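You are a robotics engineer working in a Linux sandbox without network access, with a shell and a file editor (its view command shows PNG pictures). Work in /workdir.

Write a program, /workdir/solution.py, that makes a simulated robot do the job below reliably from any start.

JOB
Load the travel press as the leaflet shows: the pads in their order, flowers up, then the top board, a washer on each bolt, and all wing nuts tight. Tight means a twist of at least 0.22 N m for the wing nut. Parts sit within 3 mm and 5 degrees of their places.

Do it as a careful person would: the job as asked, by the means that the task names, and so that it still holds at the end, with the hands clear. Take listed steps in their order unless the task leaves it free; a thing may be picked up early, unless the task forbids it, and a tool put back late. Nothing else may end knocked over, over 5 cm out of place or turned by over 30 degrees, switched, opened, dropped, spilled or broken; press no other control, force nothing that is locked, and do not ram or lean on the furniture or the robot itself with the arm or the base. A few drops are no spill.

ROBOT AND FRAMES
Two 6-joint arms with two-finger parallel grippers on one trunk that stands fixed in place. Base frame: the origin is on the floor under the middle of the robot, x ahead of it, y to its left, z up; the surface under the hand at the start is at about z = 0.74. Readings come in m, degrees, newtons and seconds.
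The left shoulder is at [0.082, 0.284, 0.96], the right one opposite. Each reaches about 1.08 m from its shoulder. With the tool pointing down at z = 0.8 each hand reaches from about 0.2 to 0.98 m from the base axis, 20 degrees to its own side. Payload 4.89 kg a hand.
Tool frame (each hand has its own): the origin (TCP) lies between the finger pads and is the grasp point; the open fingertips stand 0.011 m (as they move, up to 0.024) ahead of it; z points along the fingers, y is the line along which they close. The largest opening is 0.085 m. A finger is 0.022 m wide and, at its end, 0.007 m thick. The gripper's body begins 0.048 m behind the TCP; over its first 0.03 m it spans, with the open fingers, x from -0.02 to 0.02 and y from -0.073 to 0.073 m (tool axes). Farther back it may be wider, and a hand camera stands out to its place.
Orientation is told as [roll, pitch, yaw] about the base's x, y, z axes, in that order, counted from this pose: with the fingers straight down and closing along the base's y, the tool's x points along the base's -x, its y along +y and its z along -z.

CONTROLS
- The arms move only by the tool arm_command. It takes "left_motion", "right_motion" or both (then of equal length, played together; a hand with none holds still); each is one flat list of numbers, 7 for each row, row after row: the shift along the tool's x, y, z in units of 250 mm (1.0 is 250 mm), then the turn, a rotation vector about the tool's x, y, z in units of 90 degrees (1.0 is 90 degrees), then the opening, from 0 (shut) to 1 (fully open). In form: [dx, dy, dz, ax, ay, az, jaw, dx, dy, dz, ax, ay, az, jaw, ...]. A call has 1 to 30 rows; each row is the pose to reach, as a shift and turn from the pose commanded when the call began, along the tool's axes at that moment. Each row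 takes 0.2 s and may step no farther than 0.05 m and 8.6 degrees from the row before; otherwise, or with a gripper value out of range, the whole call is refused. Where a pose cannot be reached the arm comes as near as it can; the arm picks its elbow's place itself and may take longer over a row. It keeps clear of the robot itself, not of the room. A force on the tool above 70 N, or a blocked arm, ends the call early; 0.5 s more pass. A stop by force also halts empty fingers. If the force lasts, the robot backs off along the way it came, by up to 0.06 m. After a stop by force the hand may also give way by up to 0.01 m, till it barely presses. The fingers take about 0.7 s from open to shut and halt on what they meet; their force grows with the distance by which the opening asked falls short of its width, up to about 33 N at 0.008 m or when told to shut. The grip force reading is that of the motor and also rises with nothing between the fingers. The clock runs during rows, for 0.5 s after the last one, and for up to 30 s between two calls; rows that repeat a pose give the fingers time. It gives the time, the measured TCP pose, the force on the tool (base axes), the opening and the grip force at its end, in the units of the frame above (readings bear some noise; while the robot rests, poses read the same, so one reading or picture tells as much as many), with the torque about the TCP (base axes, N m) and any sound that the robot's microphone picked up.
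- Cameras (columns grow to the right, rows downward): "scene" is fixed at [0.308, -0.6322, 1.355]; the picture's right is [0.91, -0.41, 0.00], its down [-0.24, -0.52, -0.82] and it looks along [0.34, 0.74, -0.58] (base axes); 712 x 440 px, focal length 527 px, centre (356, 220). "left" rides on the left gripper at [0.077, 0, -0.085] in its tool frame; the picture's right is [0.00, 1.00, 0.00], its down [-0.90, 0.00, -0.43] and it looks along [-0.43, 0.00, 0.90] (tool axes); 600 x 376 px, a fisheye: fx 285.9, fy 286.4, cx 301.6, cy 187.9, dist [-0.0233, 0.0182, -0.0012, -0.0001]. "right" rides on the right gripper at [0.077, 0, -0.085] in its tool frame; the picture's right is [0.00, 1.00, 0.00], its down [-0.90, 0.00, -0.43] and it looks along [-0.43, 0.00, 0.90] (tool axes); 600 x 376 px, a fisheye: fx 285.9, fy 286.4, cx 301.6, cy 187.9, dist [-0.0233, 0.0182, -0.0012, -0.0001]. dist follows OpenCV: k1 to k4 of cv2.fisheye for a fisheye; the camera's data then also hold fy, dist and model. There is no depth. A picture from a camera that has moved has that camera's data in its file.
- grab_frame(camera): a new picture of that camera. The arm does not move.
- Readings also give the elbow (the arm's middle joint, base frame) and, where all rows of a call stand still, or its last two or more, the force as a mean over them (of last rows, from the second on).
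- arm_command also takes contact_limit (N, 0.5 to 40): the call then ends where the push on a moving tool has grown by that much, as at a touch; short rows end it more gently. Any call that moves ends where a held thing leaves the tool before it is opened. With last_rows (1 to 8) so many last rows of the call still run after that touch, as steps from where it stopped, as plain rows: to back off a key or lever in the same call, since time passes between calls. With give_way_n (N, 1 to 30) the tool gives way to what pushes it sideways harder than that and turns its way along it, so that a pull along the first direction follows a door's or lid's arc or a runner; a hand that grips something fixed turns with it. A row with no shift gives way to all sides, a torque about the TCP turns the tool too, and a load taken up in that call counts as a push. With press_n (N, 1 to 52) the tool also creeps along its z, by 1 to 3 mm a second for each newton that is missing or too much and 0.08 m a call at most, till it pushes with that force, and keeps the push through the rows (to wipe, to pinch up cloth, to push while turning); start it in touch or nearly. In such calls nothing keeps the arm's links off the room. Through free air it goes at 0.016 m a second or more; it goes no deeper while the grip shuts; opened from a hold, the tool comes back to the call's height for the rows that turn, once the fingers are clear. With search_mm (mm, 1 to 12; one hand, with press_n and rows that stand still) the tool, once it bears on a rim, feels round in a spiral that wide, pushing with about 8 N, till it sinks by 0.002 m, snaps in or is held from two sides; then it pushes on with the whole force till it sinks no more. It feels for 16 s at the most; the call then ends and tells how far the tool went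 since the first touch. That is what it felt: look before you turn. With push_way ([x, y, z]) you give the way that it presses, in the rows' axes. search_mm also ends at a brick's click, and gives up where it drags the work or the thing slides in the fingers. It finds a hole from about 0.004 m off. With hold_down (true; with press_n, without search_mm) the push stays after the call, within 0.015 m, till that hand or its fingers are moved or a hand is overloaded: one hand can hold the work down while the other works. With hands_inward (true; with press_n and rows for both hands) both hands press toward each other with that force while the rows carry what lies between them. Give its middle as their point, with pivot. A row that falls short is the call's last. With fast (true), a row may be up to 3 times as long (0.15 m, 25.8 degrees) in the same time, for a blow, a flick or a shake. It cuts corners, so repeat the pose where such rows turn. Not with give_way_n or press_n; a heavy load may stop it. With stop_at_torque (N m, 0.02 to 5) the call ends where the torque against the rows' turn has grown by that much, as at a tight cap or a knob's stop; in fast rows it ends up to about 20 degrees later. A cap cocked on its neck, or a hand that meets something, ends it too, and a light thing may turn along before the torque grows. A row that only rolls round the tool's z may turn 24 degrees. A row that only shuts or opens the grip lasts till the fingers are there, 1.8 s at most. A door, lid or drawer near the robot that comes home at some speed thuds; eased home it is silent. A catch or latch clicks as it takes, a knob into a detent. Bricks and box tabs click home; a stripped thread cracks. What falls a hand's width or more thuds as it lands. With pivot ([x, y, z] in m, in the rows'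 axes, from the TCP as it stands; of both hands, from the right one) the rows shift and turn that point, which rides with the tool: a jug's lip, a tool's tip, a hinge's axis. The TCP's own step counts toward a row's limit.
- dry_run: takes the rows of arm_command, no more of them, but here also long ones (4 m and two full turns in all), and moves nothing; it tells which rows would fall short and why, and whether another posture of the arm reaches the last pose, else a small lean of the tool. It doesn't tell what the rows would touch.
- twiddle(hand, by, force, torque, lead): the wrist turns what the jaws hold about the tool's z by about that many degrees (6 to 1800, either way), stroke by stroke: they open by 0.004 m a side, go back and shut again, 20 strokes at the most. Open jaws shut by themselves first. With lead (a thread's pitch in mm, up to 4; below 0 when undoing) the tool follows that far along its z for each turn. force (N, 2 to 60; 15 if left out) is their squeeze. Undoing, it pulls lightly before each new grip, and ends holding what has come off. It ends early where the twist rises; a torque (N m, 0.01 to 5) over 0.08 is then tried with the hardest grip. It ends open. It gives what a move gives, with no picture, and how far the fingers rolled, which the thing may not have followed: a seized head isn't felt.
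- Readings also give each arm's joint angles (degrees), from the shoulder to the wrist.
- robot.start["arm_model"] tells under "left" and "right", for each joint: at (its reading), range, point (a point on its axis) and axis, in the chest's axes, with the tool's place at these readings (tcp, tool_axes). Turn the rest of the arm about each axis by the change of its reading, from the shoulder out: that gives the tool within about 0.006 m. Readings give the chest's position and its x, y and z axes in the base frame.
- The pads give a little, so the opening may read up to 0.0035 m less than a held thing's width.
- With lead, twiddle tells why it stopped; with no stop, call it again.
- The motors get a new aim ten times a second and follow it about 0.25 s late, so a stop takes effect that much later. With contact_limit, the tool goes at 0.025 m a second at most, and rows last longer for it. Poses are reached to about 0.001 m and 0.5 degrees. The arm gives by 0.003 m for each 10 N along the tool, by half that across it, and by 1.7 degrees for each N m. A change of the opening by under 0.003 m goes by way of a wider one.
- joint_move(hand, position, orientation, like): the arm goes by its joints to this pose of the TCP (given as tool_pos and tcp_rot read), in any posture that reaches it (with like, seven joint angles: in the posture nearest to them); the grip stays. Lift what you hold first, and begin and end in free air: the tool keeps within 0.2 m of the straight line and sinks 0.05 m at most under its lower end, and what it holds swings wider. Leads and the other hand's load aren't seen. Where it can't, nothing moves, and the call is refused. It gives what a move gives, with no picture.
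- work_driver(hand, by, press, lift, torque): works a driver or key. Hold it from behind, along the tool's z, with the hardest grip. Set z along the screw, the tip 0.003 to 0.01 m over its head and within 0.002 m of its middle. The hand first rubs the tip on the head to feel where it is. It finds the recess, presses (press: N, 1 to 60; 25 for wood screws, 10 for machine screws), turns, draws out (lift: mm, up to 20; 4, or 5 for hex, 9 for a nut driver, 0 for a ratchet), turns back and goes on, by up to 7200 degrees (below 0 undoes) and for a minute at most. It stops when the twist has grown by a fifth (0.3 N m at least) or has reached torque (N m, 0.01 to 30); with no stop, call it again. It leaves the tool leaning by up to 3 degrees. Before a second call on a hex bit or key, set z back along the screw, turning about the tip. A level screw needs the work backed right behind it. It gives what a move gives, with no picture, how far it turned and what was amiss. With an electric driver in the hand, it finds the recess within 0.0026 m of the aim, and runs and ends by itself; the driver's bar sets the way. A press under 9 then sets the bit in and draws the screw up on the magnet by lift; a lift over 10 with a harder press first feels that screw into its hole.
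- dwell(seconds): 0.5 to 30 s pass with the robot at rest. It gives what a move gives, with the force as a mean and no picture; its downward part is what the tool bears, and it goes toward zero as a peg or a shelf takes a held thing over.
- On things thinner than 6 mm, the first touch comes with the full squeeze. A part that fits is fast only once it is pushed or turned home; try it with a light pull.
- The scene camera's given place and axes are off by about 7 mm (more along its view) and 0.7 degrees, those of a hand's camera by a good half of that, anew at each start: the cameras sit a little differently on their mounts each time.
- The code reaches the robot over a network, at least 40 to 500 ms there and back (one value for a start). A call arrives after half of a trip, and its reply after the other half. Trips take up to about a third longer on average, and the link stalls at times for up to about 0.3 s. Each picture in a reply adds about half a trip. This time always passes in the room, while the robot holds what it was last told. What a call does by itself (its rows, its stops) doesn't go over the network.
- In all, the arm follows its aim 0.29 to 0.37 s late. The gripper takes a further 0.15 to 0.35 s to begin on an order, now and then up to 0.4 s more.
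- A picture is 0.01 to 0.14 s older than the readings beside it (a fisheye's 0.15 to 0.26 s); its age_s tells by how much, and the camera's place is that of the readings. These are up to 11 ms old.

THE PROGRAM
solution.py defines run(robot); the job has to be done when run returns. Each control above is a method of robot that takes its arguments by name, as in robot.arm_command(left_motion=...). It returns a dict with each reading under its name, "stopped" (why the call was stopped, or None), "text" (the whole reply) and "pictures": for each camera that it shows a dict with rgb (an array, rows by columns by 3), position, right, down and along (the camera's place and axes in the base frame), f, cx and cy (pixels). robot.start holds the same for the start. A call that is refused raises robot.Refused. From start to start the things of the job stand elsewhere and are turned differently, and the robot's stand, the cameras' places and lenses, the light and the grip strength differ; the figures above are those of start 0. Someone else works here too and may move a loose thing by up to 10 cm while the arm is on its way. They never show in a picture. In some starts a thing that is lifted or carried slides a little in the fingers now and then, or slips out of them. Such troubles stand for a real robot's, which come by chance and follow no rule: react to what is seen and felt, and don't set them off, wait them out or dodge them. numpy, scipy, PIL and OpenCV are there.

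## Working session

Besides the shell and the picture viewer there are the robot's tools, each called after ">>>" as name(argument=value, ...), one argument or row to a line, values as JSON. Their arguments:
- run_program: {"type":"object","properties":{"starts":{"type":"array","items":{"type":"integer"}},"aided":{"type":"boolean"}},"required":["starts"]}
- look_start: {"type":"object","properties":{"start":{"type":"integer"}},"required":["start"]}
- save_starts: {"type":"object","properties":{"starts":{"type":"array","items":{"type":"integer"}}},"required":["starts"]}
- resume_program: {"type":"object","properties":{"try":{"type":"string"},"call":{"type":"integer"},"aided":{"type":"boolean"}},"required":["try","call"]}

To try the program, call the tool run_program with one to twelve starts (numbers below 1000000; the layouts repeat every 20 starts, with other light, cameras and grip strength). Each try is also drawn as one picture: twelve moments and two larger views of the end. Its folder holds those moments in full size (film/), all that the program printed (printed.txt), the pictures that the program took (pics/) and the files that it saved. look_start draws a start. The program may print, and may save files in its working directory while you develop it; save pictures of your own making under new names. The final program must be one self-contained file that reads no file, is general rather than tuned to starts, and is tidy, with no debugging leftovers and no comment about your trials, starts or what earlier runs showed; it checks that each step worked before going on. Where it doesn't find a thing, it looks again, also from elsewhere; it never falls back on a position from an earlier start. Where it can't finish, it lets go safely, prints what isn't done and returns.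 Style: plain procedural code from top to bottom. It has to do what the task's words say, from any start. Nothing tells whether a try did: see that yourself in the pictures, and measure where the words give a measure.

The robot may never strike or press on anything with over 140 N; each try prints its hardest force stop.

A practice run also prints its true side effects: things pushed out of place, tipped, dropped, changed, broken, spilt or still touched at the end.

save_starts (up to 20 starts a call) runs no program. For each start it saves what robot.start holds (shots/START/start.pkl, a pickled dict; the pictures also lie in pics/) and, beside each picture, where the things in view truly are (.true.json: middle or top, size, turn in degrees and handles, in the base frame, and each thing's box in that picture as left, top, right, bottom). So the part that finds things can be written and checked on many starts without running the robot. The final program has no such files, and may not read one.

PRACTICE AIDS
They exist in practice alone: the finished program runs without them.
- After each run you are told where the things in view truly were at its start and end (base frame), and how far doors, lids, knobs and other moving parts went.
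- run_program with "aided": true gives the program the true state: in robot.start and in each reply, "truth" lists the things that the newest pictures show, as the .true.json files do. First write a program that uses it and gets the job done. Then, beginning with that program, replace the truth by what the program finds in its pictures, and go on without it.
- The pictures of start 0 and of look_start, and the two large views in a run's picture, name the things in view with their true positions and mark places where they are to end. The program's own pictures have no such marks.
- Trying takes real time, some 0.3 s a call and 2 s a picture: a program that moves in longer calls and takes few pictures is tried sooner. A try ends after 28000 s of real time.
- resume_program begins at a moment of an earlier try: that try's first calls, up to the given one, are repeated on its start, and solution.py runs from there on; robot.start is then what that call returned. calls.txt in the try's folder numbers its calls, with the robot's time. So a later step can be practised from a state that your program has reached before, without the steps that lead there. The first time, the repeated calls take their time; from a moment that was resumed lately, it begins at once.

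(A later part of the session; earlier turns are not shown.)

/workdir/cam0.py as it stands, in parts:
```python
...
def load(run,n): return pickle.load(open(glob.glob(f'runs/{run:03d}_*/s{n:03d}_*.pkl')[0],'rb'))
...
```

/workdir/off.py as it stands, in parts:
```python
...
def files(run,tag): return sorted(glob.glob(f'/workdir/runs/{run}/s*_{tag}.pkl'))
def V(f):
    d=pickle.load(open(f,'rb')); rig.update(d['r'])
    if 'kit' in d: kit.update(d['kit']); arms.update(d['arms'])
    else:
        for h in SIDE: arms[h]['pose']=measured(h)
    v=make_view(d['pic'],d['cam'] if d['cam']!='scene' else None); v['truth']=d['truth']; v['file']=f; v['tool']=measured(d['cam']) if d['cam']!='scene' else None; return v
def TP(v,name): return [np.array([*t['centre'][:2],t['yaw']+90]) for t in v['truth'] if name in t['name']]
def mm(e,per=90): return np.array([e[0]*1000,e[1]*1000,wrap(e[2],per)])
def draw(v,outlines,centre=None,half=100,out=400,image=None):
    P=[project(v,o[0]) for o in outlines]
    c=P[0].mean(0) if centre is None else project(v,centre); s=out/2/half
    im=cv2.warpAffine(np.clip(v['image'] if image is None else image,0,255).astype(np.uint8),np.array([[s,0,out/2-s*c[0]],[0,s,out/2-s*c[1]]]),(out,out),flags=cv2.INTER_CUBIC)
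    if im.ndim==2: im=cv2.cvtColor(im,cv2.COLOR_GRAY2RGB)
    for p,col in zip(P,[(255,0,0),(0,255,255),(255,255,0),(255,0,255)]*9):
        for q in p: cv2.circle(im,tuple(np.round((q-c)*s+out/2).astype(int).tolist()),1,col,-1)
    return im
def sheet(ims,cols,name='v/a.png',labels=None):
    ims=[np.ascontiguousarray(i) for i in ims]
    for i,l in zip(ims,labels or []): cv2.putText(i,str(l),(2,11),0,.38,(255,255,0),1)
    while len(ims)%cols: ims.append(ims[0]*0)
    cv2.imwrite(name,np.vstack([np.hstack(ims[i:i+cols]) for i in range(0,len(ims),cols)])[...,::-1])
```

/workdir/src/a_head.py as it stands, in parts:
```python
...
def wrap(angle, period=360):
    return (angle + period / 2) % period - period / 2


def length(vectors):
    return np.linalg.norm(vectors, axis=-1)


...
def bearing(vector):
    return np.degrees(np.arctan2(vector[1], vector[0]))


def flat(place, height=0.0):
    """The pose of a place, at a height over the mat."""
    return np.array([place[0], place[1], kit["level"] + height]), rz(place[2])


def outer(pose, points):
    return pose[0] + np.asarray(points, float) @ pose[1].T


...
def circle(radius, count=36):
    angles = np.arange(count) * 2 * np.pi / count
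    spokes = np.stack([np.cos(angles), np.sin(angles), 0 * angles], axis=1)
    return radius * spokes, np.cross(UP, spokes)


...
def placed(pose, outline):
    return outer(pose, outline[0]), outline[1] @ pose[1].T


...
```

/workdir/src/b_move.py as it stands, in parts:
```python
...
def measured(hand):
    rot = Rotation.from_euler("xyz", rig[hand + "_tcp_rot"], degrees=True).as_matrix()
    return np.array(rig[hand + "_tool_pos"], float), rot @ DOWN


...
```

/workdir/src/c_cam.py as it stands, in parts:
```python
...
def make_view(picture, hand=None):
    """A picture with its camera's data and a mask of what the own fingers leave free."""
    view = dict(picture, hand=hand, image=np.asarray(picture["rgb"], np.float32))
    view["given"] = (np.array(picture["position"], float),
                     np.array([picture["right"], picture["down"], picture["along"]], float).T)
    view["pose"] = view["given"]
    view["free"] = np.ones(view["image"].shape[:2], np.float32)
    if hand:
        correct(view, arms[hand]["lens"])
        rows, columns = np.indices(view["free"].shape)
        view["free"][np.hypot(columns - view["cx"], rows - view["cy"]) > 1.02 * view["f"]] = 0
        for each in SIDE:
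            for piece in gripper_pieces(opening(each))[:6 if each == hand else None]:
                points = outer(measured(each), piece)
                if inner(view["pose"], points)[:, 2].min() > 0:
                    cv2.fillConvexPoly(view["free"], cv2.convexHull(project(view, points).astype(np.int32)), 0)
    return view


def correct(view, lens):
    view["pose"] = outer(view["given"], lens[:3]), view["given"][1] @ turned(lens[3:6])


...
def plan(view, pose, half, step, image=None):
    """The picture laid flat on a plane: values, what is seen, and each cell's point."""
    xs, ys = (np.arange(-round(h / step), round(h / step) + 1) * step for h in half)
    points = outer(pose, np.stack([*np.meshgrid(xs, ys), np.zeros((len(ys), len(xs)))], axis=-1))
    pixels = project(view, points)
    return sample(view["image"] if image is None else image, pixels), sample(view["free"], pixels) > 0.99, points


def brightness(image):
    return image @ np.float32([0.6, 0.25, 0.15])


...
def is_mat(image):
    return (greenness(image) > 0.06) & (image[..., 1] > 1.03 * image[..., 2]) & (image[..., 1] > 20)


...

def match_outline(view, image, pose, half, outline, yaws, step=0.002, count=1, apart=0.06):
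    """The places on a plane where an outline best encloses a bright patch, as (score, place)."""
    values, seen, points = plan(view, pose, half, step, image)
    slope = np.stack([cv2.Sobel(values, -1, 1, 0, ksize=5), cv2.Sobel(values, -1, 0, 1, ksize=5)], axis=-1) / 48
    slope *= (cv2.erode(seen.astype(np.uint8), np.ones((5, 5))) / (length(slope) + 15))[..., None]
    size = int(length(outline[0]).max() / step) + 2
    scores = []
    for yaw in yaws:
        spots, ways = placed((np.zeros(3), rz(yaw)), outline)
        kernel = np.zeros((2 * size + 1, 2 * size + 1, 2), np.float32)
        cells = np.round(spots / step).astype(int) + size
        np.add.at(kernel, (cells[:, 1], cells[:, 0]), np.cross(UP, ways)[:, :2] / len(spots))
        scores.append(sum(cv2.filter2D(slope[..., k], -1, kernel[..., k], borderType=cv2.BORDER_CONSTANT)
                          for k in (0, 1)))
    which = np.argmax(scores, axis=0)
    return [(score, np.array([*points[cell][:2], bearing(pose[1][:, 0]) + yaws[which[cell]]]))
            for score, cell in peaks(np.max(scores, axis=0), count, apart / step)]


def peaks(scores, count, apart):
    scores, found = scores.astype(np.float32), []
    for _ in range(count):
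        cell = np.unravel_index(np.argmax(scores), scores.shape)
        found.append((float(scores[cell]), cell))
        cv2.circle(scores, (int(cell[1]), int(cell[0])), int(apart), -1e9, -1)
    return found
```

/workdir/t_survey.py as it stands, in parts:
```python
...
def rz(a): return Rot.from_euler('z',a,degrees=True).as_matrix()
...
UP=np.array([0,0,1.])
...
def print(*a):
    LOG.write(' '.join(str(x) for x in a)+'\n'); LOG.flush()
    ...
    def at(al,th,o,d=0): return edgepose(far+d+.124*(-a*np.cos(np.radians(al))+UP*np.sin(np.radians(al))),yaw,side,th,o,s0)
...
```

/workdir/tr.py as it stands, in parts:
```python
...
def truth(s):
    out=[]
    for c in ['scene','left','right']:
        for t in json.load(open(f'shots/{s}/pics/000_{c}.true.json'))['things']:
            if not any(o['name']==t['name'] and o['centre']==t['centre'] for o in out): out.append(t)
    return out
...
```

```bash
cd /workdir && cat tr.py mt.py m.py; ls runs; ls runs/007_start0 | head -120; python -c "
import pickle
d=pickle.load(open('shots/9/start.pkl','rb'))
print(d.keys())
import json
print(open('shots/9/pics/'+[f for f in __import__('os').listdir('shots/9/pics') if 'scene' in f and 'true' in f][0]).read()[:3000])
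"
```

```text
import json,pickle,numpy as np
def truth(s):
    out=[]
    for c in ['scene','left','right']:
        for t in json.load(open(f'shots/{s}/pics/000_{c}.true.json'))['things']:
            if not any(o['name']==t['name'] and o['centre']==t['centre'] for o in out): out.append(t)
    return out
if __name__=='__main__':
  for s in range(20):
    T=truth(s); d=pickle.load(open(f'shots/{s}/start.pkl','rb'))
    b=[t for t in T if t['name']=='travel press base'][0]
    w=[t for t in T if t['name']=='travel press work board'][0]
    a=np.radians(b['yaw']+90); R=np.array([[np.cos(a),np.sin(a)],[-np.sin(a),np.cos(a)]])
    print(s,'base',b['centre'],b['yaw'],'wb',w['centre'],w['yaw'],'L',d['left_tool_pos'],d['left_tcp_rot'],'R',d['right_tool_pos'],d['right_tcp_rot'],d['chest position'])
    print('   ',' '.join(f"{t['name'].split()[0 if 'press' not in t['name'] else -1][:4]}{(R@(np.array(t['centre'][:2])-b['centre'][:2])*1000).round().astype(int).tolist()}z{t['centre'][2]*1000:.0f},{t['yaw']-b['yaw']:.0f}{'T%d'%t['tilt'] if t['tilt'] else ''}".replace(' ','') for t in T if t not in (b,w)))
import sys,glob,pickle,cv2,numpy as np
# mt.py out scale runs(comma) tag:idx ...
out,sc=sys.argv[1],float(sys.argv[2]); rows=[]
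for r in sys.argv[3].split(','):
    row=[]
    for t in sys.argv[4:]:
        t,i=t.split(':'); f=sorted(glob.glob(f'runs/{r}/s*_{t}.pkl'))[int(i)]
        im=pickle.load(open(f,'rb'))['pic']['rgb'][...,::-1]
        im=cv2.resize(im,(int(600*sc),int(376*sc)),interpolation=cv2.INTER_AREA); cv2.putText(im,f[5:-4],(3,12),0,.4,(0,0,255),1); row.append(im)
    rows.append(np.hstack(row))
cv2.imwrite(out,np.vstack(rows))
import sys,cv2,numpy as np
# m.py out cols scale files...
out,cols,sc=sys.argv[1],int(sys.argv[2]),float(sys.argv[3])
ims=[cv2.imread(f) for f in sys.argv[4:]]
h,w=ims[0].shape[:2]; w=int(w*sc);h=int(h*sc)
ims=[cv2.resize(i,(w,h),interpolation=cv2.INTER_CUBIC if sc>1 else cv2.INTER_AREA) for i in ims]
for i,f in zip(ims,sys.argv[4:]): cv2.putText(i,f.split('/')[-1][:-4],(3,12),0,.4,(0,255,255),1)
while len(ims)%cols: ims.append(ims[0]*0)
cv2.imwrite(out,np.vstack([np.hstack(ims[i:i+cols]) for i in range(0,len(ims),cols)]))
002_start2
003_start2
004_start2
005_start2
006_start2
007_start0
007_start12
007_start13
007_start15
007_start18
007_start3
007_start5
007_start9
008_start9
009_start9
010_start9
calls.txt
film
film.png
log.txt
pics
printed.txt
s001_left_survey.pkl
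s002_left_cal.pkl
s003_left_cal.pkl
s004_left_cal.pkl
s005_left_cal.pkl
s006_right_survey.pkl
s007_right_cal.pkl
s008_right_cal.pkl
s009_right_cal.pkl
s010_right_cal.pkl
s011_right_pad.pkl
s012_right_pre.pkl
s013_left_held.pkl
s014_left_laid.pkl
s015_left_pad.pkl
s016_left_pre.pkl
s017_right_held.pkl
s018_right_laid.pkl
s019_left_pad.pkl
s020_left_pre.pkl
s021_right_held.pkl
s022_right_laid.pkl
s023_right_pad.pkl
s024_right_pre.pkl
s025_left_held.pkl
s026_left_laid.pkl
s027_right_pad.pkl
s028_right_pre.pkl
s029_left_held.pkl
s030_left_laid.pkl
s031_right_top.pkl
s032_right_topheld.pkl
s033_right_topon.pkl
s034_right_bolt.pkl
s035_right_washer.pkl
s036_right_wheld.pkl
s037_right_bolt.pkl
s038_right_washer.pkl
s039_right_wheld.pkl
s040_right_bolt.pkl
s041_right_washer.pkl
s042_right_wheld.pkl
s043_right_bolt.pkl
s044_right_washer.pkl
s045_right_wheld.pkl
s046_right_washon.pkl
s047_right_search.pkl
s048_right_search.pkl
s049_right_search.pkl
s050_right_nuttop.pkl
s051_right_nutpre.pkl
s052_right_nheld.pkl
s053_right_nuttop.pkl
s054_right_nutpre.pkl
s055_right_nheld.pkl
s056_right_nuttop.pkl
s057_right_nutpre.pkl
s058_right_nheld.pkl
s059_right_nuttop.pkl
s060_right_nutpre.pkl
s061_right_nheld.pkl
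s062_right_nutson.pkl
solution.py
dict_keys(['stopped', 'text', 'time_s', 'left_tool_pos', 'left_tcp_rot', 'left_force', 'left_ft_torque', 'left_opening', 'left_gripper_force', 'left_joint angles', 'left_elbow', 'right_tool_pos', 'right_tcp_rot', 'right_force', 'right_ft_torque', 'right_opening', 'right_gripper_force', 'right_joint angles', 'right_elbow', 'chest position', 'chest axes', 'pictures', 'arm_model'])
{"time_s": 0.0, "things": [{"name": "green blotting pad", "centre": [0.627, 0.3, 0.775], "size": [0.124, 0.124, 0.004], "yaw": -87.0, "tilt": 0, "foot_top_z": [0.773, 0.777], "box": [215, 101, 286, 164]}, {"name": "yellow blotting pad", "centre": [0.47, 0.455, 0.775], "size": [0.124, 0.124, 0.004], "yaw": -94.0, "tilt": 0, "foot_top_z": [0.773, 0.777], "box": [107, 147, 185, 216]}, {"name": "pink blotting pad", "centre": [0.627, 0.455, 0.775], "size": [0.124, 0.124, 0.004], "yaw": -88.0, "tilt": 0, "foot_top_z": [0.773, 0.777], "box": [141, 81, 213, 143]}, {"name": "blue blotting pad", "centre": [0.47, 0.3, 0.775], "size": [0.124, 0.124, 0.004], "yaw": -92.0, "tilt": 0, "foot_top_z": [0.773, 0.777], "box": [184, 168, 261, 238]}, {"name": "white blotting pad", "centre": [0.627, -0.215, 0.775], "size": [0.124, 0.124, 0.004], "yaw": -86.0, "tilt": 0, "foot_top_z": [0.773, 0.777], "box": [471, 167, 541, 235]}, {"name": "travel press top", "centre": [0.62, -0.055, 0.765], "size": [0.14, 0.14, 0.032], "yaw": -90.0, "tilt": 0, "foot_top_z": [0.749, 0.781], "box": [379, 145, 466, 229]}, {"name": "washer", "centre": [0.498, -0.02, 0.758], "size": [0.024, 0.024, 0.002], "yaw": -90.0, "tilt": 0, "foot_top_z": [0.757, 0.759], "box": [383, 231, 396, 243]}, {"name": "washer", "centre": [0.498, -0.086, 0.758], "size": [0.024, 0.024, 0.002], "yaw": -90.0, "tilt": 0, "foot_top_z":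 [0.757, 0.759], "box": [417, 241, 430, 253]}, {"name": "washer", "centre": [0.498, -0.152, 0.758], "size": [0.024, 0.024, 0.002], "yaw": -90.0, "tilt": 0, "foot_top_z": [0.757, 0.759], "box": [451, 250, 464, 263]}, {"name": "washer", "centre": [0.498, -0.218, 0.758], "size": [0.024, 0.024, 0.002], "yaw": -90.0, "tilt": 0, "foot_top_z": [0.757, 0.759], "box": [486, 260, 499, 272]}, {"name": "wing nut", "centre": [0.441, 0.207, 0.759], "size": [0.039, 0.016, 0.02], "yaw": -72.0, "tilt": 0, "foot_top_z": [0.749, 0.769], "box": [254, 228, 275, 238]}, {"name": "wing nut", "centre": [0.639, -0.319, 0.747], "size": [0.039, 0.016, 0.02], "yaw": -39.0, "tilt": 90, "foot_top_z": [0.734, 0.761], "box": [550, 208, 566, 222]}, {"name": "wing nut", "centre": [0.442, -0.189, 0.759], "size": [0.039, 0.016, 0.02], "yaw": -49.0, "tilt": 0, "foot_top_z": [0.749, 0.769], "box": [461, 284, 481, 295]}, {"name": "wing nut", "centre": [0.443, -0.316, 0.75], "size": [0.039, 0.016, 0.02], "yaw": 3.0, "tilt": 0, "foot_top_z": [0.74, 0.76], "box": [532, 298, 542, 320]}, {"name": "flower t-shirt", "centre": [0.894, -0.359, 0.772], "corners": [[0.795, -0.315, 0.742], [0.965, -0.459, 0.743], [0.995, -0.41, 0.744], [0.847, -0.241, 0.748]], "top_z": 0.851, "own_corners": [[0.973, -0.355, 0.741], [0.901, -0.363, 0.741], [0.845, -0.261, 0.741], [0.949, -0.436, 0.741]], "lies_open": 0.21, "neck": [0.81, -0.336, 0.745], "box": [536, 66, 629, 149]}, {"name": "travel press work board", "centre": [0.552, 0.12, 0.756], "size": [0.84, 0.32, 0.033], "yaw": -90.0, "tilt": 0, "foot_top_z": [0.74, 0.773], "box": [94, 68, 557, 335]}
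```

```bash
cd /workdir && python mt.py v/a.png 0.66 007_start0,007_start9,007_start13 left_survey:0 right_survey:0 right_pad:0 && python mt.py v/b.png 0.66 007_start0,007_start9,007_start12 left_held:1 topheld:0 wheld:1 && python mt.py v/c.png 0.66 007_start0,007_start9,007_start12 search:1 nuttop:1 nheld:0
```

```text
(no output)
```

View /workdir/v/a.png

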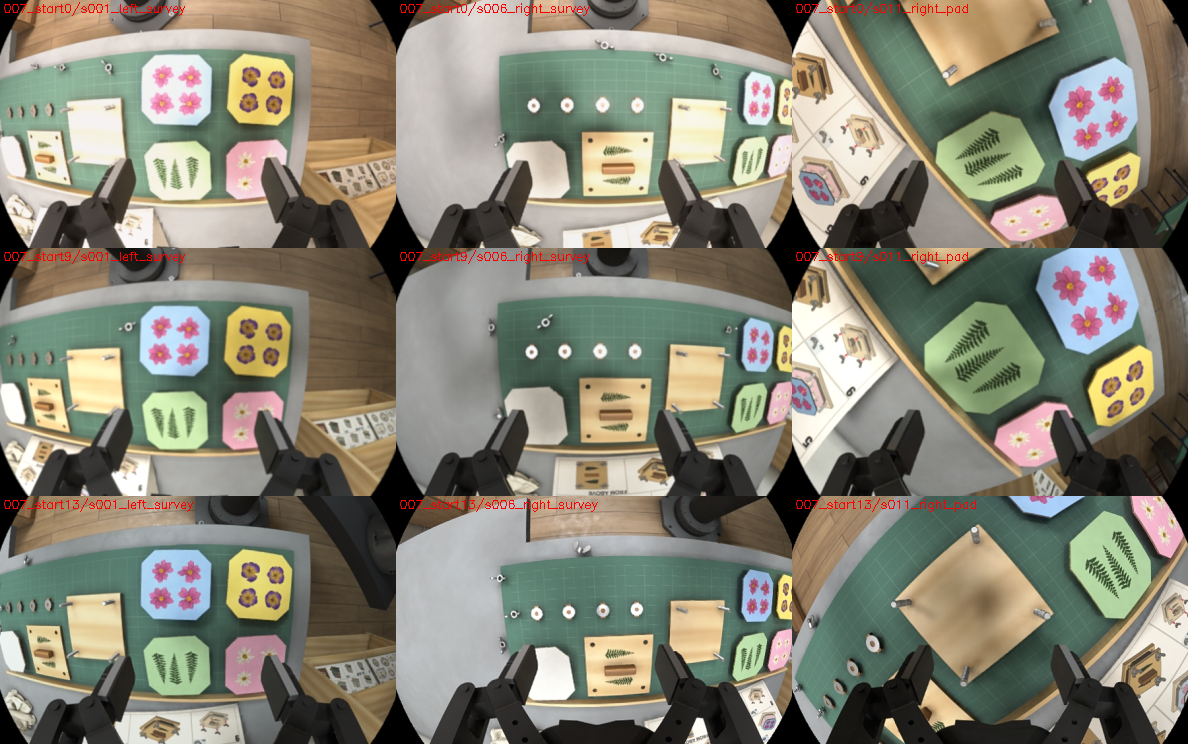

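View /workdir/v/b.png

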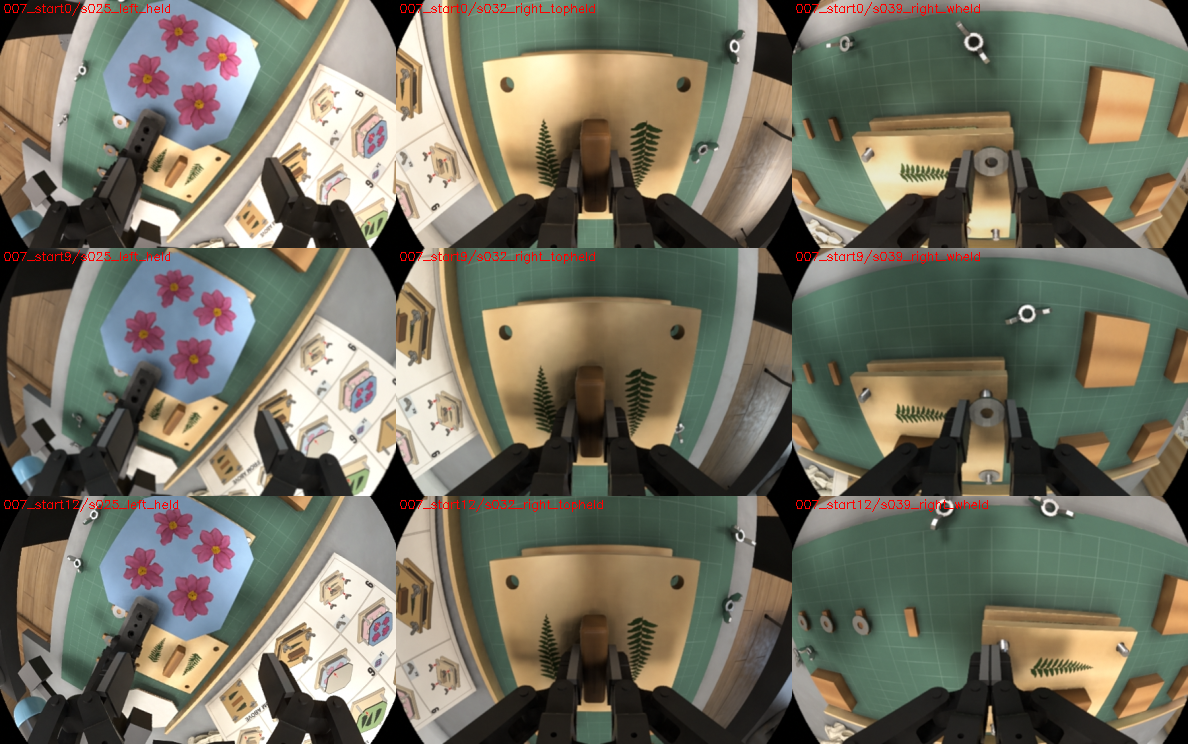

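View /workdir/v/c.png

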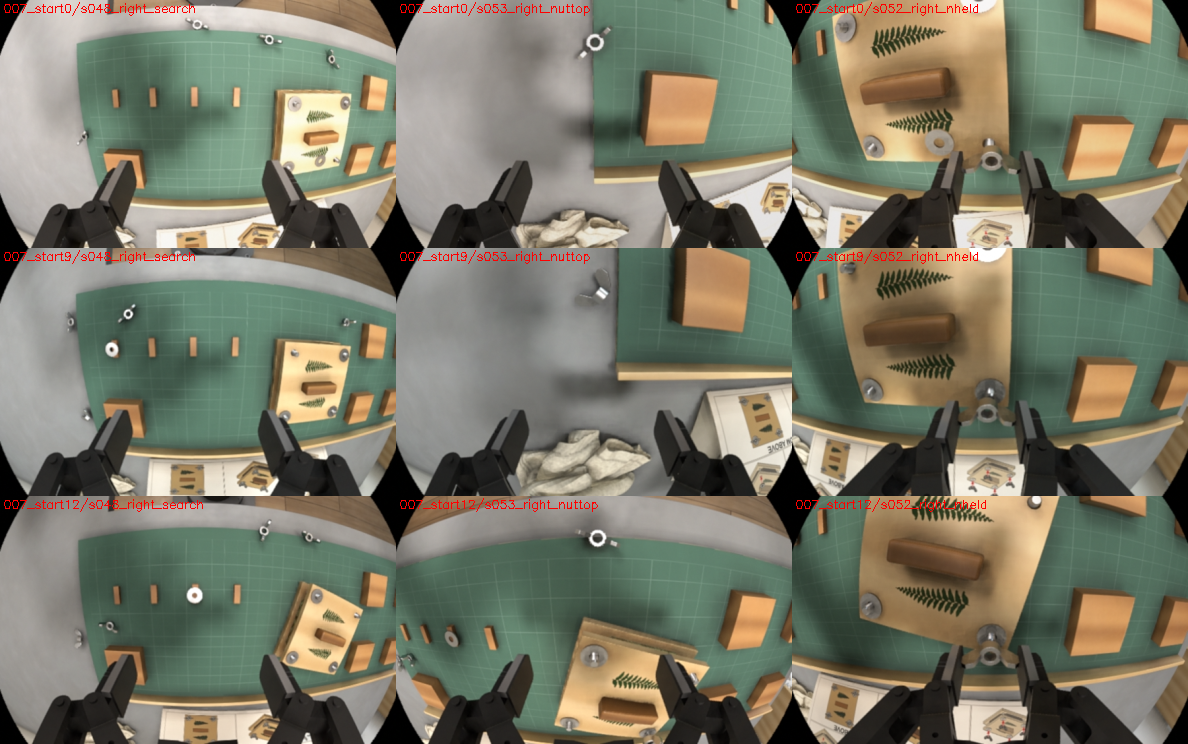

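```bash
cd /workdir && grep -n "base\[" runs/007_start12/log.txt | sed 's/|.*base/| base/' | cut -c1-170 | awk 'NR%3==0' | tail -22; cat > t3.py <<'E'
from off import *
ims=[];L=[]
for s in (0,3,5,9,12,13,18):
    for f in files(f'007_start{s}','nuttop'):
        v=V(f); N=[t for t in v['truth'] if 'wing' in t['name']]
        t=min(N,key=lambda t:length(np.array(t['centre'][:2])-v['pose'][0][:2]))
        ims.append(draw(v,[(np.array([t['centre']]),0)],np.array(t['centre']),48,190)); L.append(f"{s} {t['yaw']:.0f} {t['tilt']} {t['centre'][2]}")
sheet(ims,7,labels=L)
E
python t3.py
```

```text
52:139.3 pink l [0.501, 0.176, 0.8011] [-45.1, -0.1, 0.0] [-1.3, 0.9, 2.8] 0.026 0.1 | base[0.504, 0.118, 0.777],-91,0
168:286.8 washer1 r [0.4517, 0.056, 0.817] [-0.7, -0.1, -0.1] [0.4, -0.8, 2.6] 0.0 20.3 | base[0.505, 0.123, 0.777],-94,0
201:314.2 washer2 r [0.5471, 0.0757, 0.8172] [0.1, 0.1, 0.0] [0.0, 0.1, 2.7] 0.0239 27.0 | base[0.507, 0.142, 0.777],-106,0
355:429.2 nut3 r [0.4411, 0.1042, 0.8337] [0.3, 0.2, -0.3] [0.4, 0.9, 0.9] 0.0389 26.5 | base[0.508, 0.141, 0.777],-106,0
```

View /workdir/v/a.png

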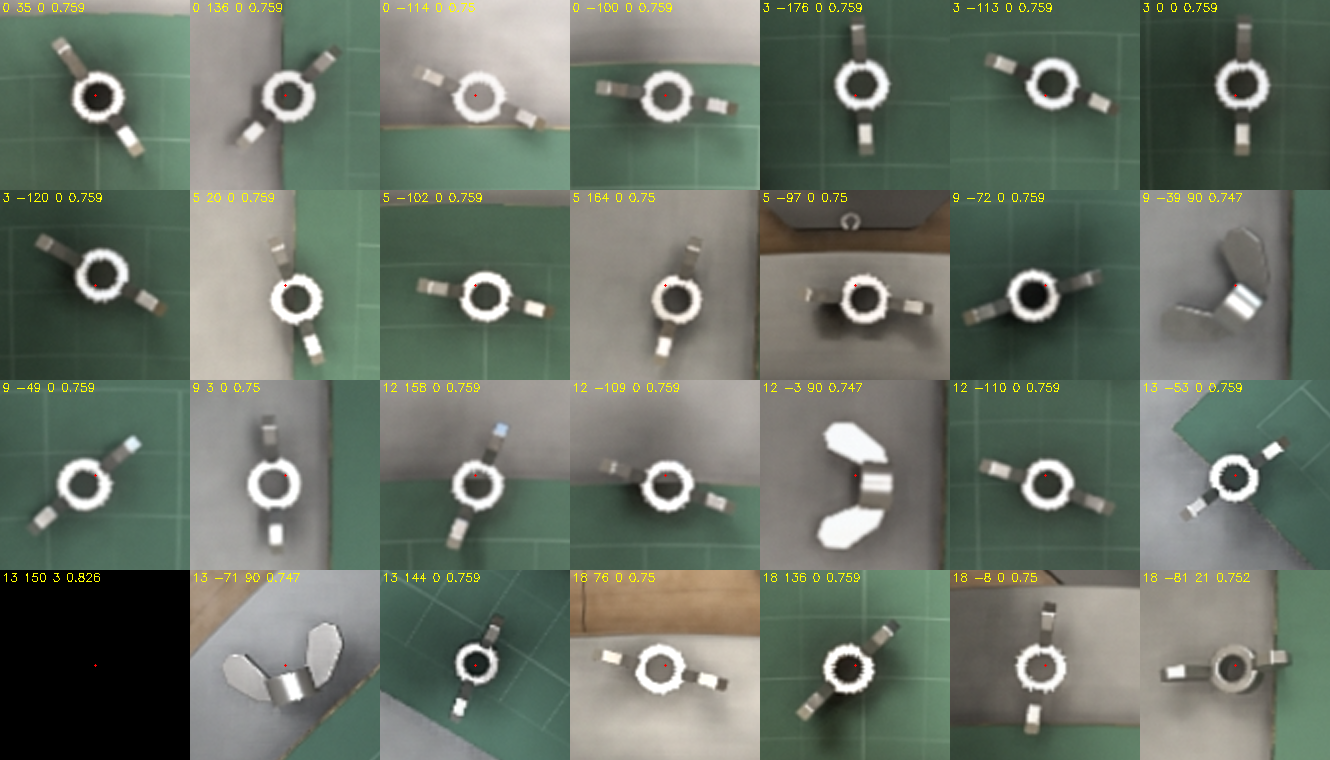

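```bash
cd /workdir && cat > t3.py <<'E'
import re,numpy as np
for s in (0,3,5,9,12,15,18):
    L=open(f'runs/007_start{s}/log.txt').read().split('\n'); base=None;out=[]
    for i,l in enumerate(L):
        m=re.search(r'base\[([^\]]*)\],(-?\d+)',l)
        if m: base=(np.array(eval(m[1])),int(m[2])+90)
        m=re.match(r'\S+ (washer|nut)(\d) r (\[.*?\]) (\[.*?\]) (\[.*?\]) (\S+)',l)
        if m:
            p=np.array(eval(m[3]));o=float(m[6]);a=np.radians(base[1]);k=int(m[2])
            b=base[0][:2]+np.array([[np.cos(a),-np.sin(a)],[np.sin(a),np.cos(a)]])@[[.054,.054],[-.054,.054],[.054,-.054],[-.054,-.054]][k]
            if np.linalg.norm(p[:2]-b)<.008 and ((m[1]=='washer' and .023<o<.025 and p[2]<.83) or (m[1]=='nut' and .037<o<.04 and p[2]<.838 and abs(eval(m[4])[2])<20)):
                out.append(f"{m[1][0]}{k}({(p[0]-b[0])*1000:.1f},{(p[1]-b[1])*1000:.1f},z{p[2]*1000-800:.1f},F{eval(m[5])[2]})")
    print(s,*out)
E
python t3.py; cat > t4.py <<'E'
from off import *
ims=[]
for s,i in ((9,1),(12,2),(13,2),(12,3)):
    v=V(files(f'007_start{s}','nuttop')[i]); N=[t for t in v['truth'] if 'wing' in t['name']]
    t=min(N,key=lambda t:length(np.array(t['centre'][:2])-v['pose'][0][:2]))
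    im,_,_=plan(v,(np.array(t['centre'])+UP*(.003 if t['tilt'] else 0),rz(t['yaw'])),(.027,.018),.0001)
    im=im.astype(np.uint8).copy()
    for k in range(0,541,50): im[::4,k]=(255,0,0)
    for k in range(0,361,50): im[k,::4]=(255,0,0)
    ims.append(im)
sheet(ims,2)
E
python t4.py
```

```text
0 w1(-0.4,-0.8,z29.5,F1.3) w1(0.6,0.4,z26.8,F0.3) w1(0.8,-0.6,z16.7,F4.9) w2(-0.0,-0.8,z26.8,F0.1) w2(3.2,0.5,z17.1,F3.0) w3(0.4,0.1,z17.4,F-0.6) n0(-0.1,0.2,z34.7,F0.2) n1(-0.7,0.2,z34.3,F0.2) n2(-0.2,-0.7,z34.9,F0.1) n3(-0.5,0.2,z34.6,F1.0)
3 w0(0.3,-0.4,z27.0,F0.1) w0(-0.9,-0.5,z17.0,F1.8) w3(0.6,0.2,z20.2,F-1.2) n0(2.6,-0.2,z35.1,F0.8) n1(0.6,-0.2,z36.0,F0.3) n2(-1.0,-0.1,z35.0,F-0.1) n3(1.3,-0.7,z32.7,F0.3)
5 w0(0.1,-0.6,z17.4,F0.4) w2(-0.6,-0.2,z27.7,F0.2) n0(0.2,-0.4,z34.0,F0.0) n1(-1.1,1.1,z35.7,F-0.3) n2(-0.2,0.2,z36.0,F0.5)
9 w0(-1.4,1.1,z25.1,F0.0) w0(-0.7,0.6,z17.1,F2.5) w1(1.7,-0.1,z24.4,F0.2) w2(1.4,0.0,z27.2,F0.5) w2(-2.7,0.3,z17.0,F1.6) n0(0.3,-0.7,z36.4,F0.2) n2(0.4,-0.5,z34.7,F-1.0) n3(-0.5,-0.4,z37.4,F0.4) n3(-0.4,-0.5,z34.3,F-0.4)
12 w0(0.1,0.8,z20.2,F0.4) w2(-1.2,-1.0,z25.2,F0.3) w2(3.1,0.5,z17.2,F2.7) w3(0.1,-0.6,z26.9,F0.6) w3(0.5,-0.4,z17.2,F2.6) n0(0.2,0.4,z34.3,F0.6) n1(1.5,1.8,z37.0,F-0.4) n3(-0.1,0.2,z33.7,F0.9)
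15
18 n1(-0.4,-0.1,z34.7,F0.7) n2(-0.4,-0.5,z35.5,F0.7)
```

View /workdir/v/a.png

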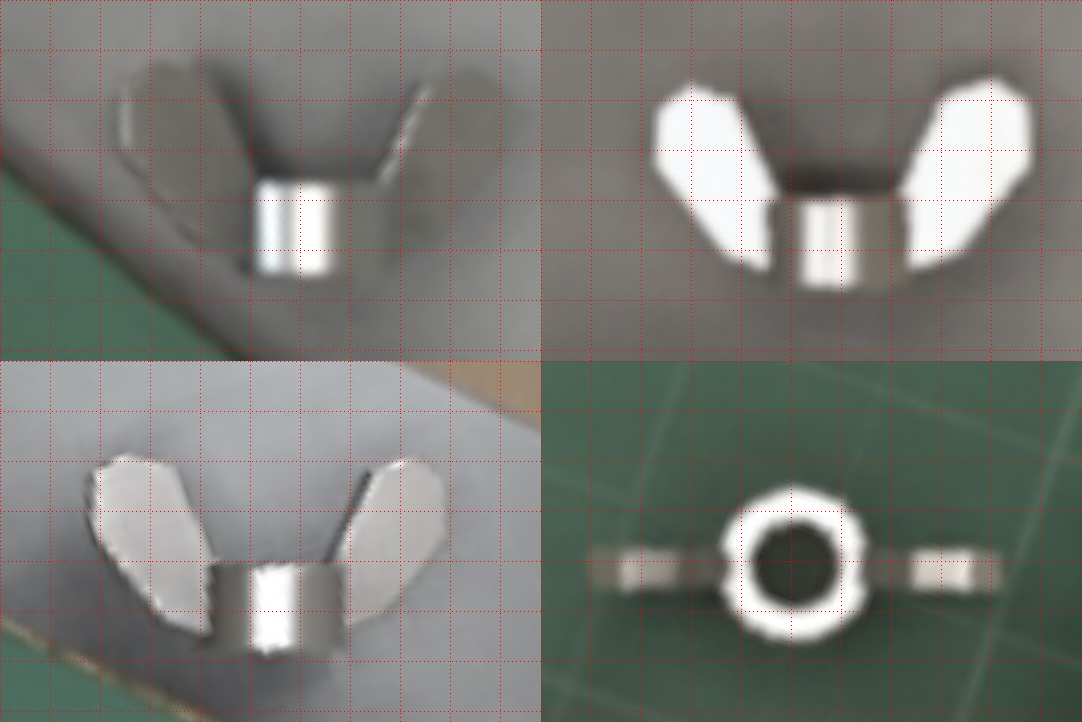

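```bash
cd /workdir && python - <<'E'
s=open('src/c_cam.py').read()
s=s.replace('''    if hand:
        correct(view, arms[hand]["lens"])
''','''    if hand:
        view["given"] = outer(measured(hand), LENS), view["given"][1]
        correct(view, arms[hand]["lens"])
''')
i=s.index('def match_outline'); j=s.index('def peaks')
s=s[:i]+'''def slopes(view, pose, half, step, image=None):
    """The slopes of a picture laid flat, as complex numbers, and each cell's point."""
    values, seen, points = plan(view, pose, half, step, image)
    slope = (cv2.Sobel(values, -1, 1, 0) + 1j * cv2.Sobel(values, -1, 0, 1)) / 8
    slope[cv2.erode(seen.astype(np.uint8), np.ones((3, 3))) == 0] = 0
    return slope, points


def correlate(field, cells, weights):
    """For each cell of a complex field, how well the cells round it agree with weights."""
    cells = np.round(cells).astype(int)
    size = np.abs(cells).max()
    kernel = np.zeros((2 * size + 1, 2 * size + 1), np.complex64)
    np.add.at(kernel, (cells[:, 1] + size, cells[:, 0] + size), weights / np.abs(weights).sum())
    return sum(cv2.filter2D(np.float32(part(field)), -1, np.float32(part(kernel)), borderType=cv2.BORDER_CONSTANT)
               for part in (np.real, np.imag))


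'''+s[j:]
s=s[:s.index('def peaks')]+'''def peaks(scores, count, apart):
    """The best cells of a stack of score maps, as (score, map's number, cell)."""
    best, found = np.max(scores, axis=0).astype(np.float32), []
    for _ in range(count):
        cell = np.unravel_index(np.argmax(best), best.shape)
        found.append((float(best[cell]), int(np.argmax([score[cell] for score in scores])), cell))
        cv2.circle(best, (int(cell[1]), int(cell[0])), int(apart), -1e9, -1)
    return found


'''
open('src/c_cam.py','w').write(s)
E
cat > src/d_find.py <<'E'
# ---------------------------------------------------------------- finding things in pictures

def find_mat(views, step=0.005):
    """The place of the green mat, its x away from the robot, and the share of it that shows."""
    evidence = 0
    for view in views:
        values, seen, points = plan(view, flat((0.65, 0, 0)), (0.65, 1.0), step)
        grey = np.ptp(values, axis=-1) < 0.12 * values.max(axis=-1)
        evidence = evidence + seen * (is_mat(values) - 0.15 * grey - 0.02)
    evidence, yaws, scores = np.float32(np.clip(evidence, -0.2, 1)), np.arange(-90, 90, 1.5), []
    size = int(length(MAT_HALF) / step) + 1
    for yaw in yaws:
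        corners = cv2.boxPoints(((size, size), tuple(2 * half / step for half in MAT_HALF), yaw))
        kernel = cv2.fillConvexPoly(np.zeros((2 * size + 1,) * 2, np.float32), np.int32(np.round(corners)), 1)
        scores.append(cv2.filter2D(evidence, -1, kernel / kernel.sum(), borderType=cv2.BORDER_CONSTANT))
    share, which, cell = peaks(scores, 1, 1)[0]
    away = bearing(points[cell])
    return np.array([*points[cell][:2], away + wrap(yaws[which] - away, 180)]), share


def find_sheets(view, outline, height, about, half, count, step=0.002):
    """Places where the outline of a pad or a board encloses a bright patch, as (score, place)."""
    slope, points = slopes(view, flat((*about[:2], 0), height), (half + 0.1,) * 2, step, brightness(view["image"]))
    yaws, scores = np.arange(-45, 45, 2.5) + kit["mat"][2], []
    for yaw in yaws:
        spots, ways = placed((np.zeros(3), rz(yaw)), outline)
        scores.append(correlate(slope / (np.abs(slope) + 5), spots[:, :2] / step, 1j * ways[:, 0] - ways[:, 1]))
    return [(score, np.array([*points[cell][:2], yaws[which]])) for score, which, cell in peaks(scores, count, 0.06 / step)]


def sheet_tints(view, place, height):
    """The hue of a sheet's rim, the hue of its darkest marks, and how dark those are."""
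    values, seen, points = plan(view, flat(place, height), (0.058, 0.058), 0.002)
    radius = length(points[..., :2] - place[:2])
    rim, middle = values[seen & (radius > 0.053) & (radius < 0.066)], values[seen & (radius < 0.05)]
    if min(len(rim), len(middle)) < 100:
        return np.full(7, 9.0)
    ground = np.median(rim, axis=0) + 1
    marks = middle[np.argsort(middle[:, 1])[:len(middle) // 8]].mean(axis=0) + 1
    return np.array([*ground / ground.mean(), *marks / marks.mean(), marks.mean() / ground.mean()])


E
cat > t4.py <<'E'
from off import *
from tr import truth
for s in range(20):
    d=pickle.load(open(f'shots/{s}/start.pkl','rb')); rig.update(d)
    vs=[make_view(p,c if c!='scene' else None) for c,p in d['pictures'].items()]
    t=time.time(); p,q=find_mat(vs)
    print(s,mm(p-TP(dict(truth=truth(s)),'work board')[0],360).round(),round(q,2),end=' | ')
print(time.time()-t)
for s in (0,3,5,9,13,18):
    vs=[V(f) for f in files(f'007_start{s}','survey')]
    kit['mat'],q=find_mat(vs); print(s,mm(kit['mat']-TP(vs[0],'work')[0]),q)
    for v in vs:
      for o,h,n in ((PAD_EDGE,.028,6),(BOARD_EDGE,.012,3)):
        out=[]
        for sc,p in find_sheets(v,o,h,v['pose'][0],.35,n):
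            t=min(v['truth'],key=lambda t:length(t['centre'][:2]-p[:2])+('work' in t['name'])); e=length(t['centre'][:2]-p[:2])
            nm=t['name'].replace('travel press ','')[:5]
            out.append(f"{sc:.2f} {nm} {e*1000:.0f}")
        print('   ',*out,sep=' | ')
E
python t4.py; cat > t5.py <<'E'
from off import *
F={}
for s in (0,3,5,9,12,13,18):
    for f in files(f'007_start{s}','survey')+files(f'007_start{s}','cal')+files(f'007_start{s}','pad'):
        v=V(f)
        for n,h in [(c,.028) for c in PAD_ORDER]+[('press top',.01),('base',.015)]:
            P=TP(v,n)
            if P and length(P[0][:2]-v['pose'][0][:2])<.8*(v['pose'][0][2]-.76) and (n=='base' and 'pad' not in f or n!='base' and min(length(P[0][:2]-b[:2]) for b in TP(v,'work'))>.05):
                t=sheet_tints(v,P[0],h)
                if t[0]<5: F.setdefault(n,[]).append(t)
for n in F: print(n,len(F[n]),np.mean(F[n],0),'\n   ',np.min(F[n],0),np.max(F[n],0))
E
python t5.py
```

```text
0 [ 3. -5.  0.] 0.47 | 1 [-2.  5.  0.] 0.58 | 2 [ 3. -5.  0.] 0.61 | 3 [-12.   5.   0.] 0.58 | 4 [-7.  0.  0.] 0.6 | 5 [-7.  0.  0.] 0.56 | 6 [  3. -10.   0.] 0.51 | 7 [-7.  5.  0.] 0.6 | 8 [-12. -10.   0.] 0.52 | 9 [-2. 15.  0.] 0.57 | 10 [-2. -5.  0.] 0.55 | 11 [-2.  0.  0.] 0.58 | 12 [  3. -10.   0.] 0.55 | 13 [ 11. -16.   0.] 0.55 | 14 [-12.   0.   0.] 0.64 | Traceback (most recent call last):
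  File "/workdir/t4.py", line 7, in <module>
    print(s,mm(p-TP(dict(truth=truth(s)),'work board')[0],360).round(),round(q,2),end=' | ')
                 ~~~~~~~~~~~~~~~~~~~~~~~~~~~~~~~~~~~~~^^^
IndexError: list index out of range
Traceback (most recent call last):
  File "/workdir/t5.py", line 8, in <module>
    if P and length(P[0][:2]-v['pose'][0][:2])<.8*(v['pose'][0][2]-.76) and (n=='base' and 'pad' not in f or n!='base' and min(length(P[0][:2]-b[:2]) for b in TP(v,'work'))>.05):
                                                                                                                           ~~~^^^^^^^^^^^^^^^^^^^^^^^^^^^^^^^^^^^^^^^^^^^^^^
ValueError: min() iterable argument is empty
```

```bash
cd /workdir && sed -i "s/'work board')/'base')/; s/TP(vs\[0\],'work')/TP(vs[0],'base')/" t4.py && sed -i "s/range(20)/range(15,20)/" t4.py && sed -i "s/min(length(P\[0\]\[:2\]-b\[:2\]) for b in TP(v,'work'))>.05/all(length(P[0][:2]-b[:2])>.05 for b in TP(v,'base'))/" t5.py && python t4.py; python t5.py
```

```text
15 [13. -5.  0.] 0.55 | 16 [ 3. -5.  0.] 0.56 | green 26 [1.01 1.14 0.85 1.   1.25 0.75 0.44] 
    [0.96 1.02 0.79 0.92 1.17 0.63 0.29] [1.05 1.19 0.95 1.05 1.34 0.81 0.54]
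yellow 16 [1.3  1.14 0.56 1.13 0.76 1.11 0.45] 
    [1.24 1.13 0.51 1.03 0.71 0.97 0.4 ] [1.36 1.16 0.62 1.22 0.84 1.24 0.49]
pink 17 [1.21 0.87 0.92 1.25 0.91 0.84 0.78] 
    [1.11 0.86 0.87 1.06 0.89 0.78 0.33] [1.27 0.92 0.97 1.33 1.05 0.9  0.91]
blue 39 [0.87 1.   1.13 1.43 0.67 0.9  0.61] 
    [0.8  0.99 1.01 1.35 0.65 0.85 0.54] [0.99 1.02 1.21 1.5  0.72 0.97 0.72]
base 70 [1.2  1.04 0.76 1.25 1.04 0.72 0.84] 
    [1.02 1.01 0.69 1.02 1.01 0.65 0.59] [1.28 1.08 0.97 1.31 1.08 0.97 1.  ]
white 14 [1.06 1.01 0.93 1.07 1.01 0.92 0.84] 
    [1.01 1.   0.9  1.02 1.   0.87 0.49] [1.08 1.02 0.98 1.12 1.02 0.97 0.95]
press top 34 [1.2  1.04 0.76 1.29 1.07 0.64 0.46] 
    [1.06 1.03 0.69 1.1  1.04 0.56 0.31] [1.28 1.09 0.9  1.39 1.16 0.77 0.96]Traceback (most recent call last):
  File "/workdir/t4.py", line 7, in <module>
    print(s,mm(p-TP(dict(truth=truth(s)),'base')[0],360).round(),round(q,2),end=' | ')
                 ~~~~~~~~~~~~~~~~~~~~~~~~~~~~~~~^^^
IndexError: list index out of range
```

```bash
cd /workdir && python - <<'E'
s=open('t4.py').read()
s=s.replace("TP(dict(truth=truth(s)),'base')[0]","(TP(dict(truth=truth(s)),'base')+TP(dict(truth=truth(s)),'work')+[np.zeros(3)])[0]").replace('range(15,20)','range(17,20)')
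open('t4.py','w').write(s)
E
python t4.py
```

```text
17 [-2.  0.  0.] 0.52 | 18 [-12.   5.   0.] 0.5 | 19 [-2.  0.  0.] 0.59 | 0.9191391468048096
0 [ 3.  0. -0.] 0.41281837224960327
    | 0.90 yello 0 | 0.89 green 3 | 0.89 blue  3 | 0.65 pink  1 | 0.36 top 17 | 0.34 base 5
    | 0.72 base 6 | 0.46 top 4 | 0.40 pink  161
    | 0.66 white 4 | 0.65 blue  2 | 0.50 green 3 | 0.44 top 6 | 0.35 base 6 | 0.35 wing  89
    | 0.90 top 3 | 0.73 base 5 | 0.44 wing  37
3 [-7.  0. -0.] 0.5252243876457214
    | 0.88 green 5 | 0.87 blue  8 | 0.86 yello 9 | 0.64 pink  7 | 0.46 top 24 | 0.41 base 13
    | 0.75 base 6 | 0.51 top 8 | 0.40 green 153
    | 0.66 white 4 | 0.58 blue  7 | 0.46 top 6 | 0.46 green 6 | 0.37 base 6 | 0.31 top 170
    | 0.90 top 3 | 0.69 base 8 | 0.40 wing  102
5 [-2.  5.  0.] 0.5215439200401306
    | 0.90 yello 5 | 0.88 green 6 | 0.88 blue  6 | 0.67 pink  5 | 0.40 base 9 | 0.40 top 20
    | 0.76 base 8 | 0.51 top 6 | 0.46 green 162
    | 0.68 blue  5 | 0.66 white 2 | 0.53 green 4 | 0.44 top 4 | 0.34 white 161 | 0.34 base 7
    | 0.90 top 2 | 0.74 base 4 | 0.52 white 164
9 [ 3. -5.  0.] 0.5202839970588684
    | 0.90 yello 8 | 0.90 blue  8 | 0.90 green 9 | 0.63 pink  9 | 0.40 base 2 | 0.37 pink  71
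    | 0.74 base 10 | 0.46 top 4 | 0.43 green 161
    | 0.66 blue  2 | 0.65 white 6 | 0.52 green 2 | 0.45 top 3 | 0.44 top 168 | 0.39 base 9
    | 0.90 top 5 | 0.73 base 3 | 0.41 wing  87
13 [ 1. -1.  0.] 0.5297379493713379
    | 0.91 yello 2 | 0.88 blue  5 | 0.85 green 6 | 0.66 pink  3 | 0.41 base 2 | 0.40 top 9
    | 0.70 base 10 | 0.57 top 9 | 0.41 yello 66
    | 0.87 blue  8 | 0.57 white 8 | 0.56 green 11 | 0.39 top 14 | 0.36 yello 13 | 0.33 top 63
    | 0.84 top 7 | 0.69 base 4 | 0.42 wing  96
18 [-2.  5.  0.] 0.43302229046821594
    | 0.91 blue  5 | 0.91 green 5 | 0.90 yello 6 | 0.67 pink  8 | 0.46 green 141 | 0.43 top 22
    | 0.76 base 6 | 0.54 green 147 | 0.51 top 5
    | 0.70 blue  3 | 0.69 white 4 | 0.56 green 5 | 0.42 top 13 | 0.40 wing  46 | 0.37 top 147
    | 0.91 top 4 | 0.76 base 1 | 0.45 washe 51
```

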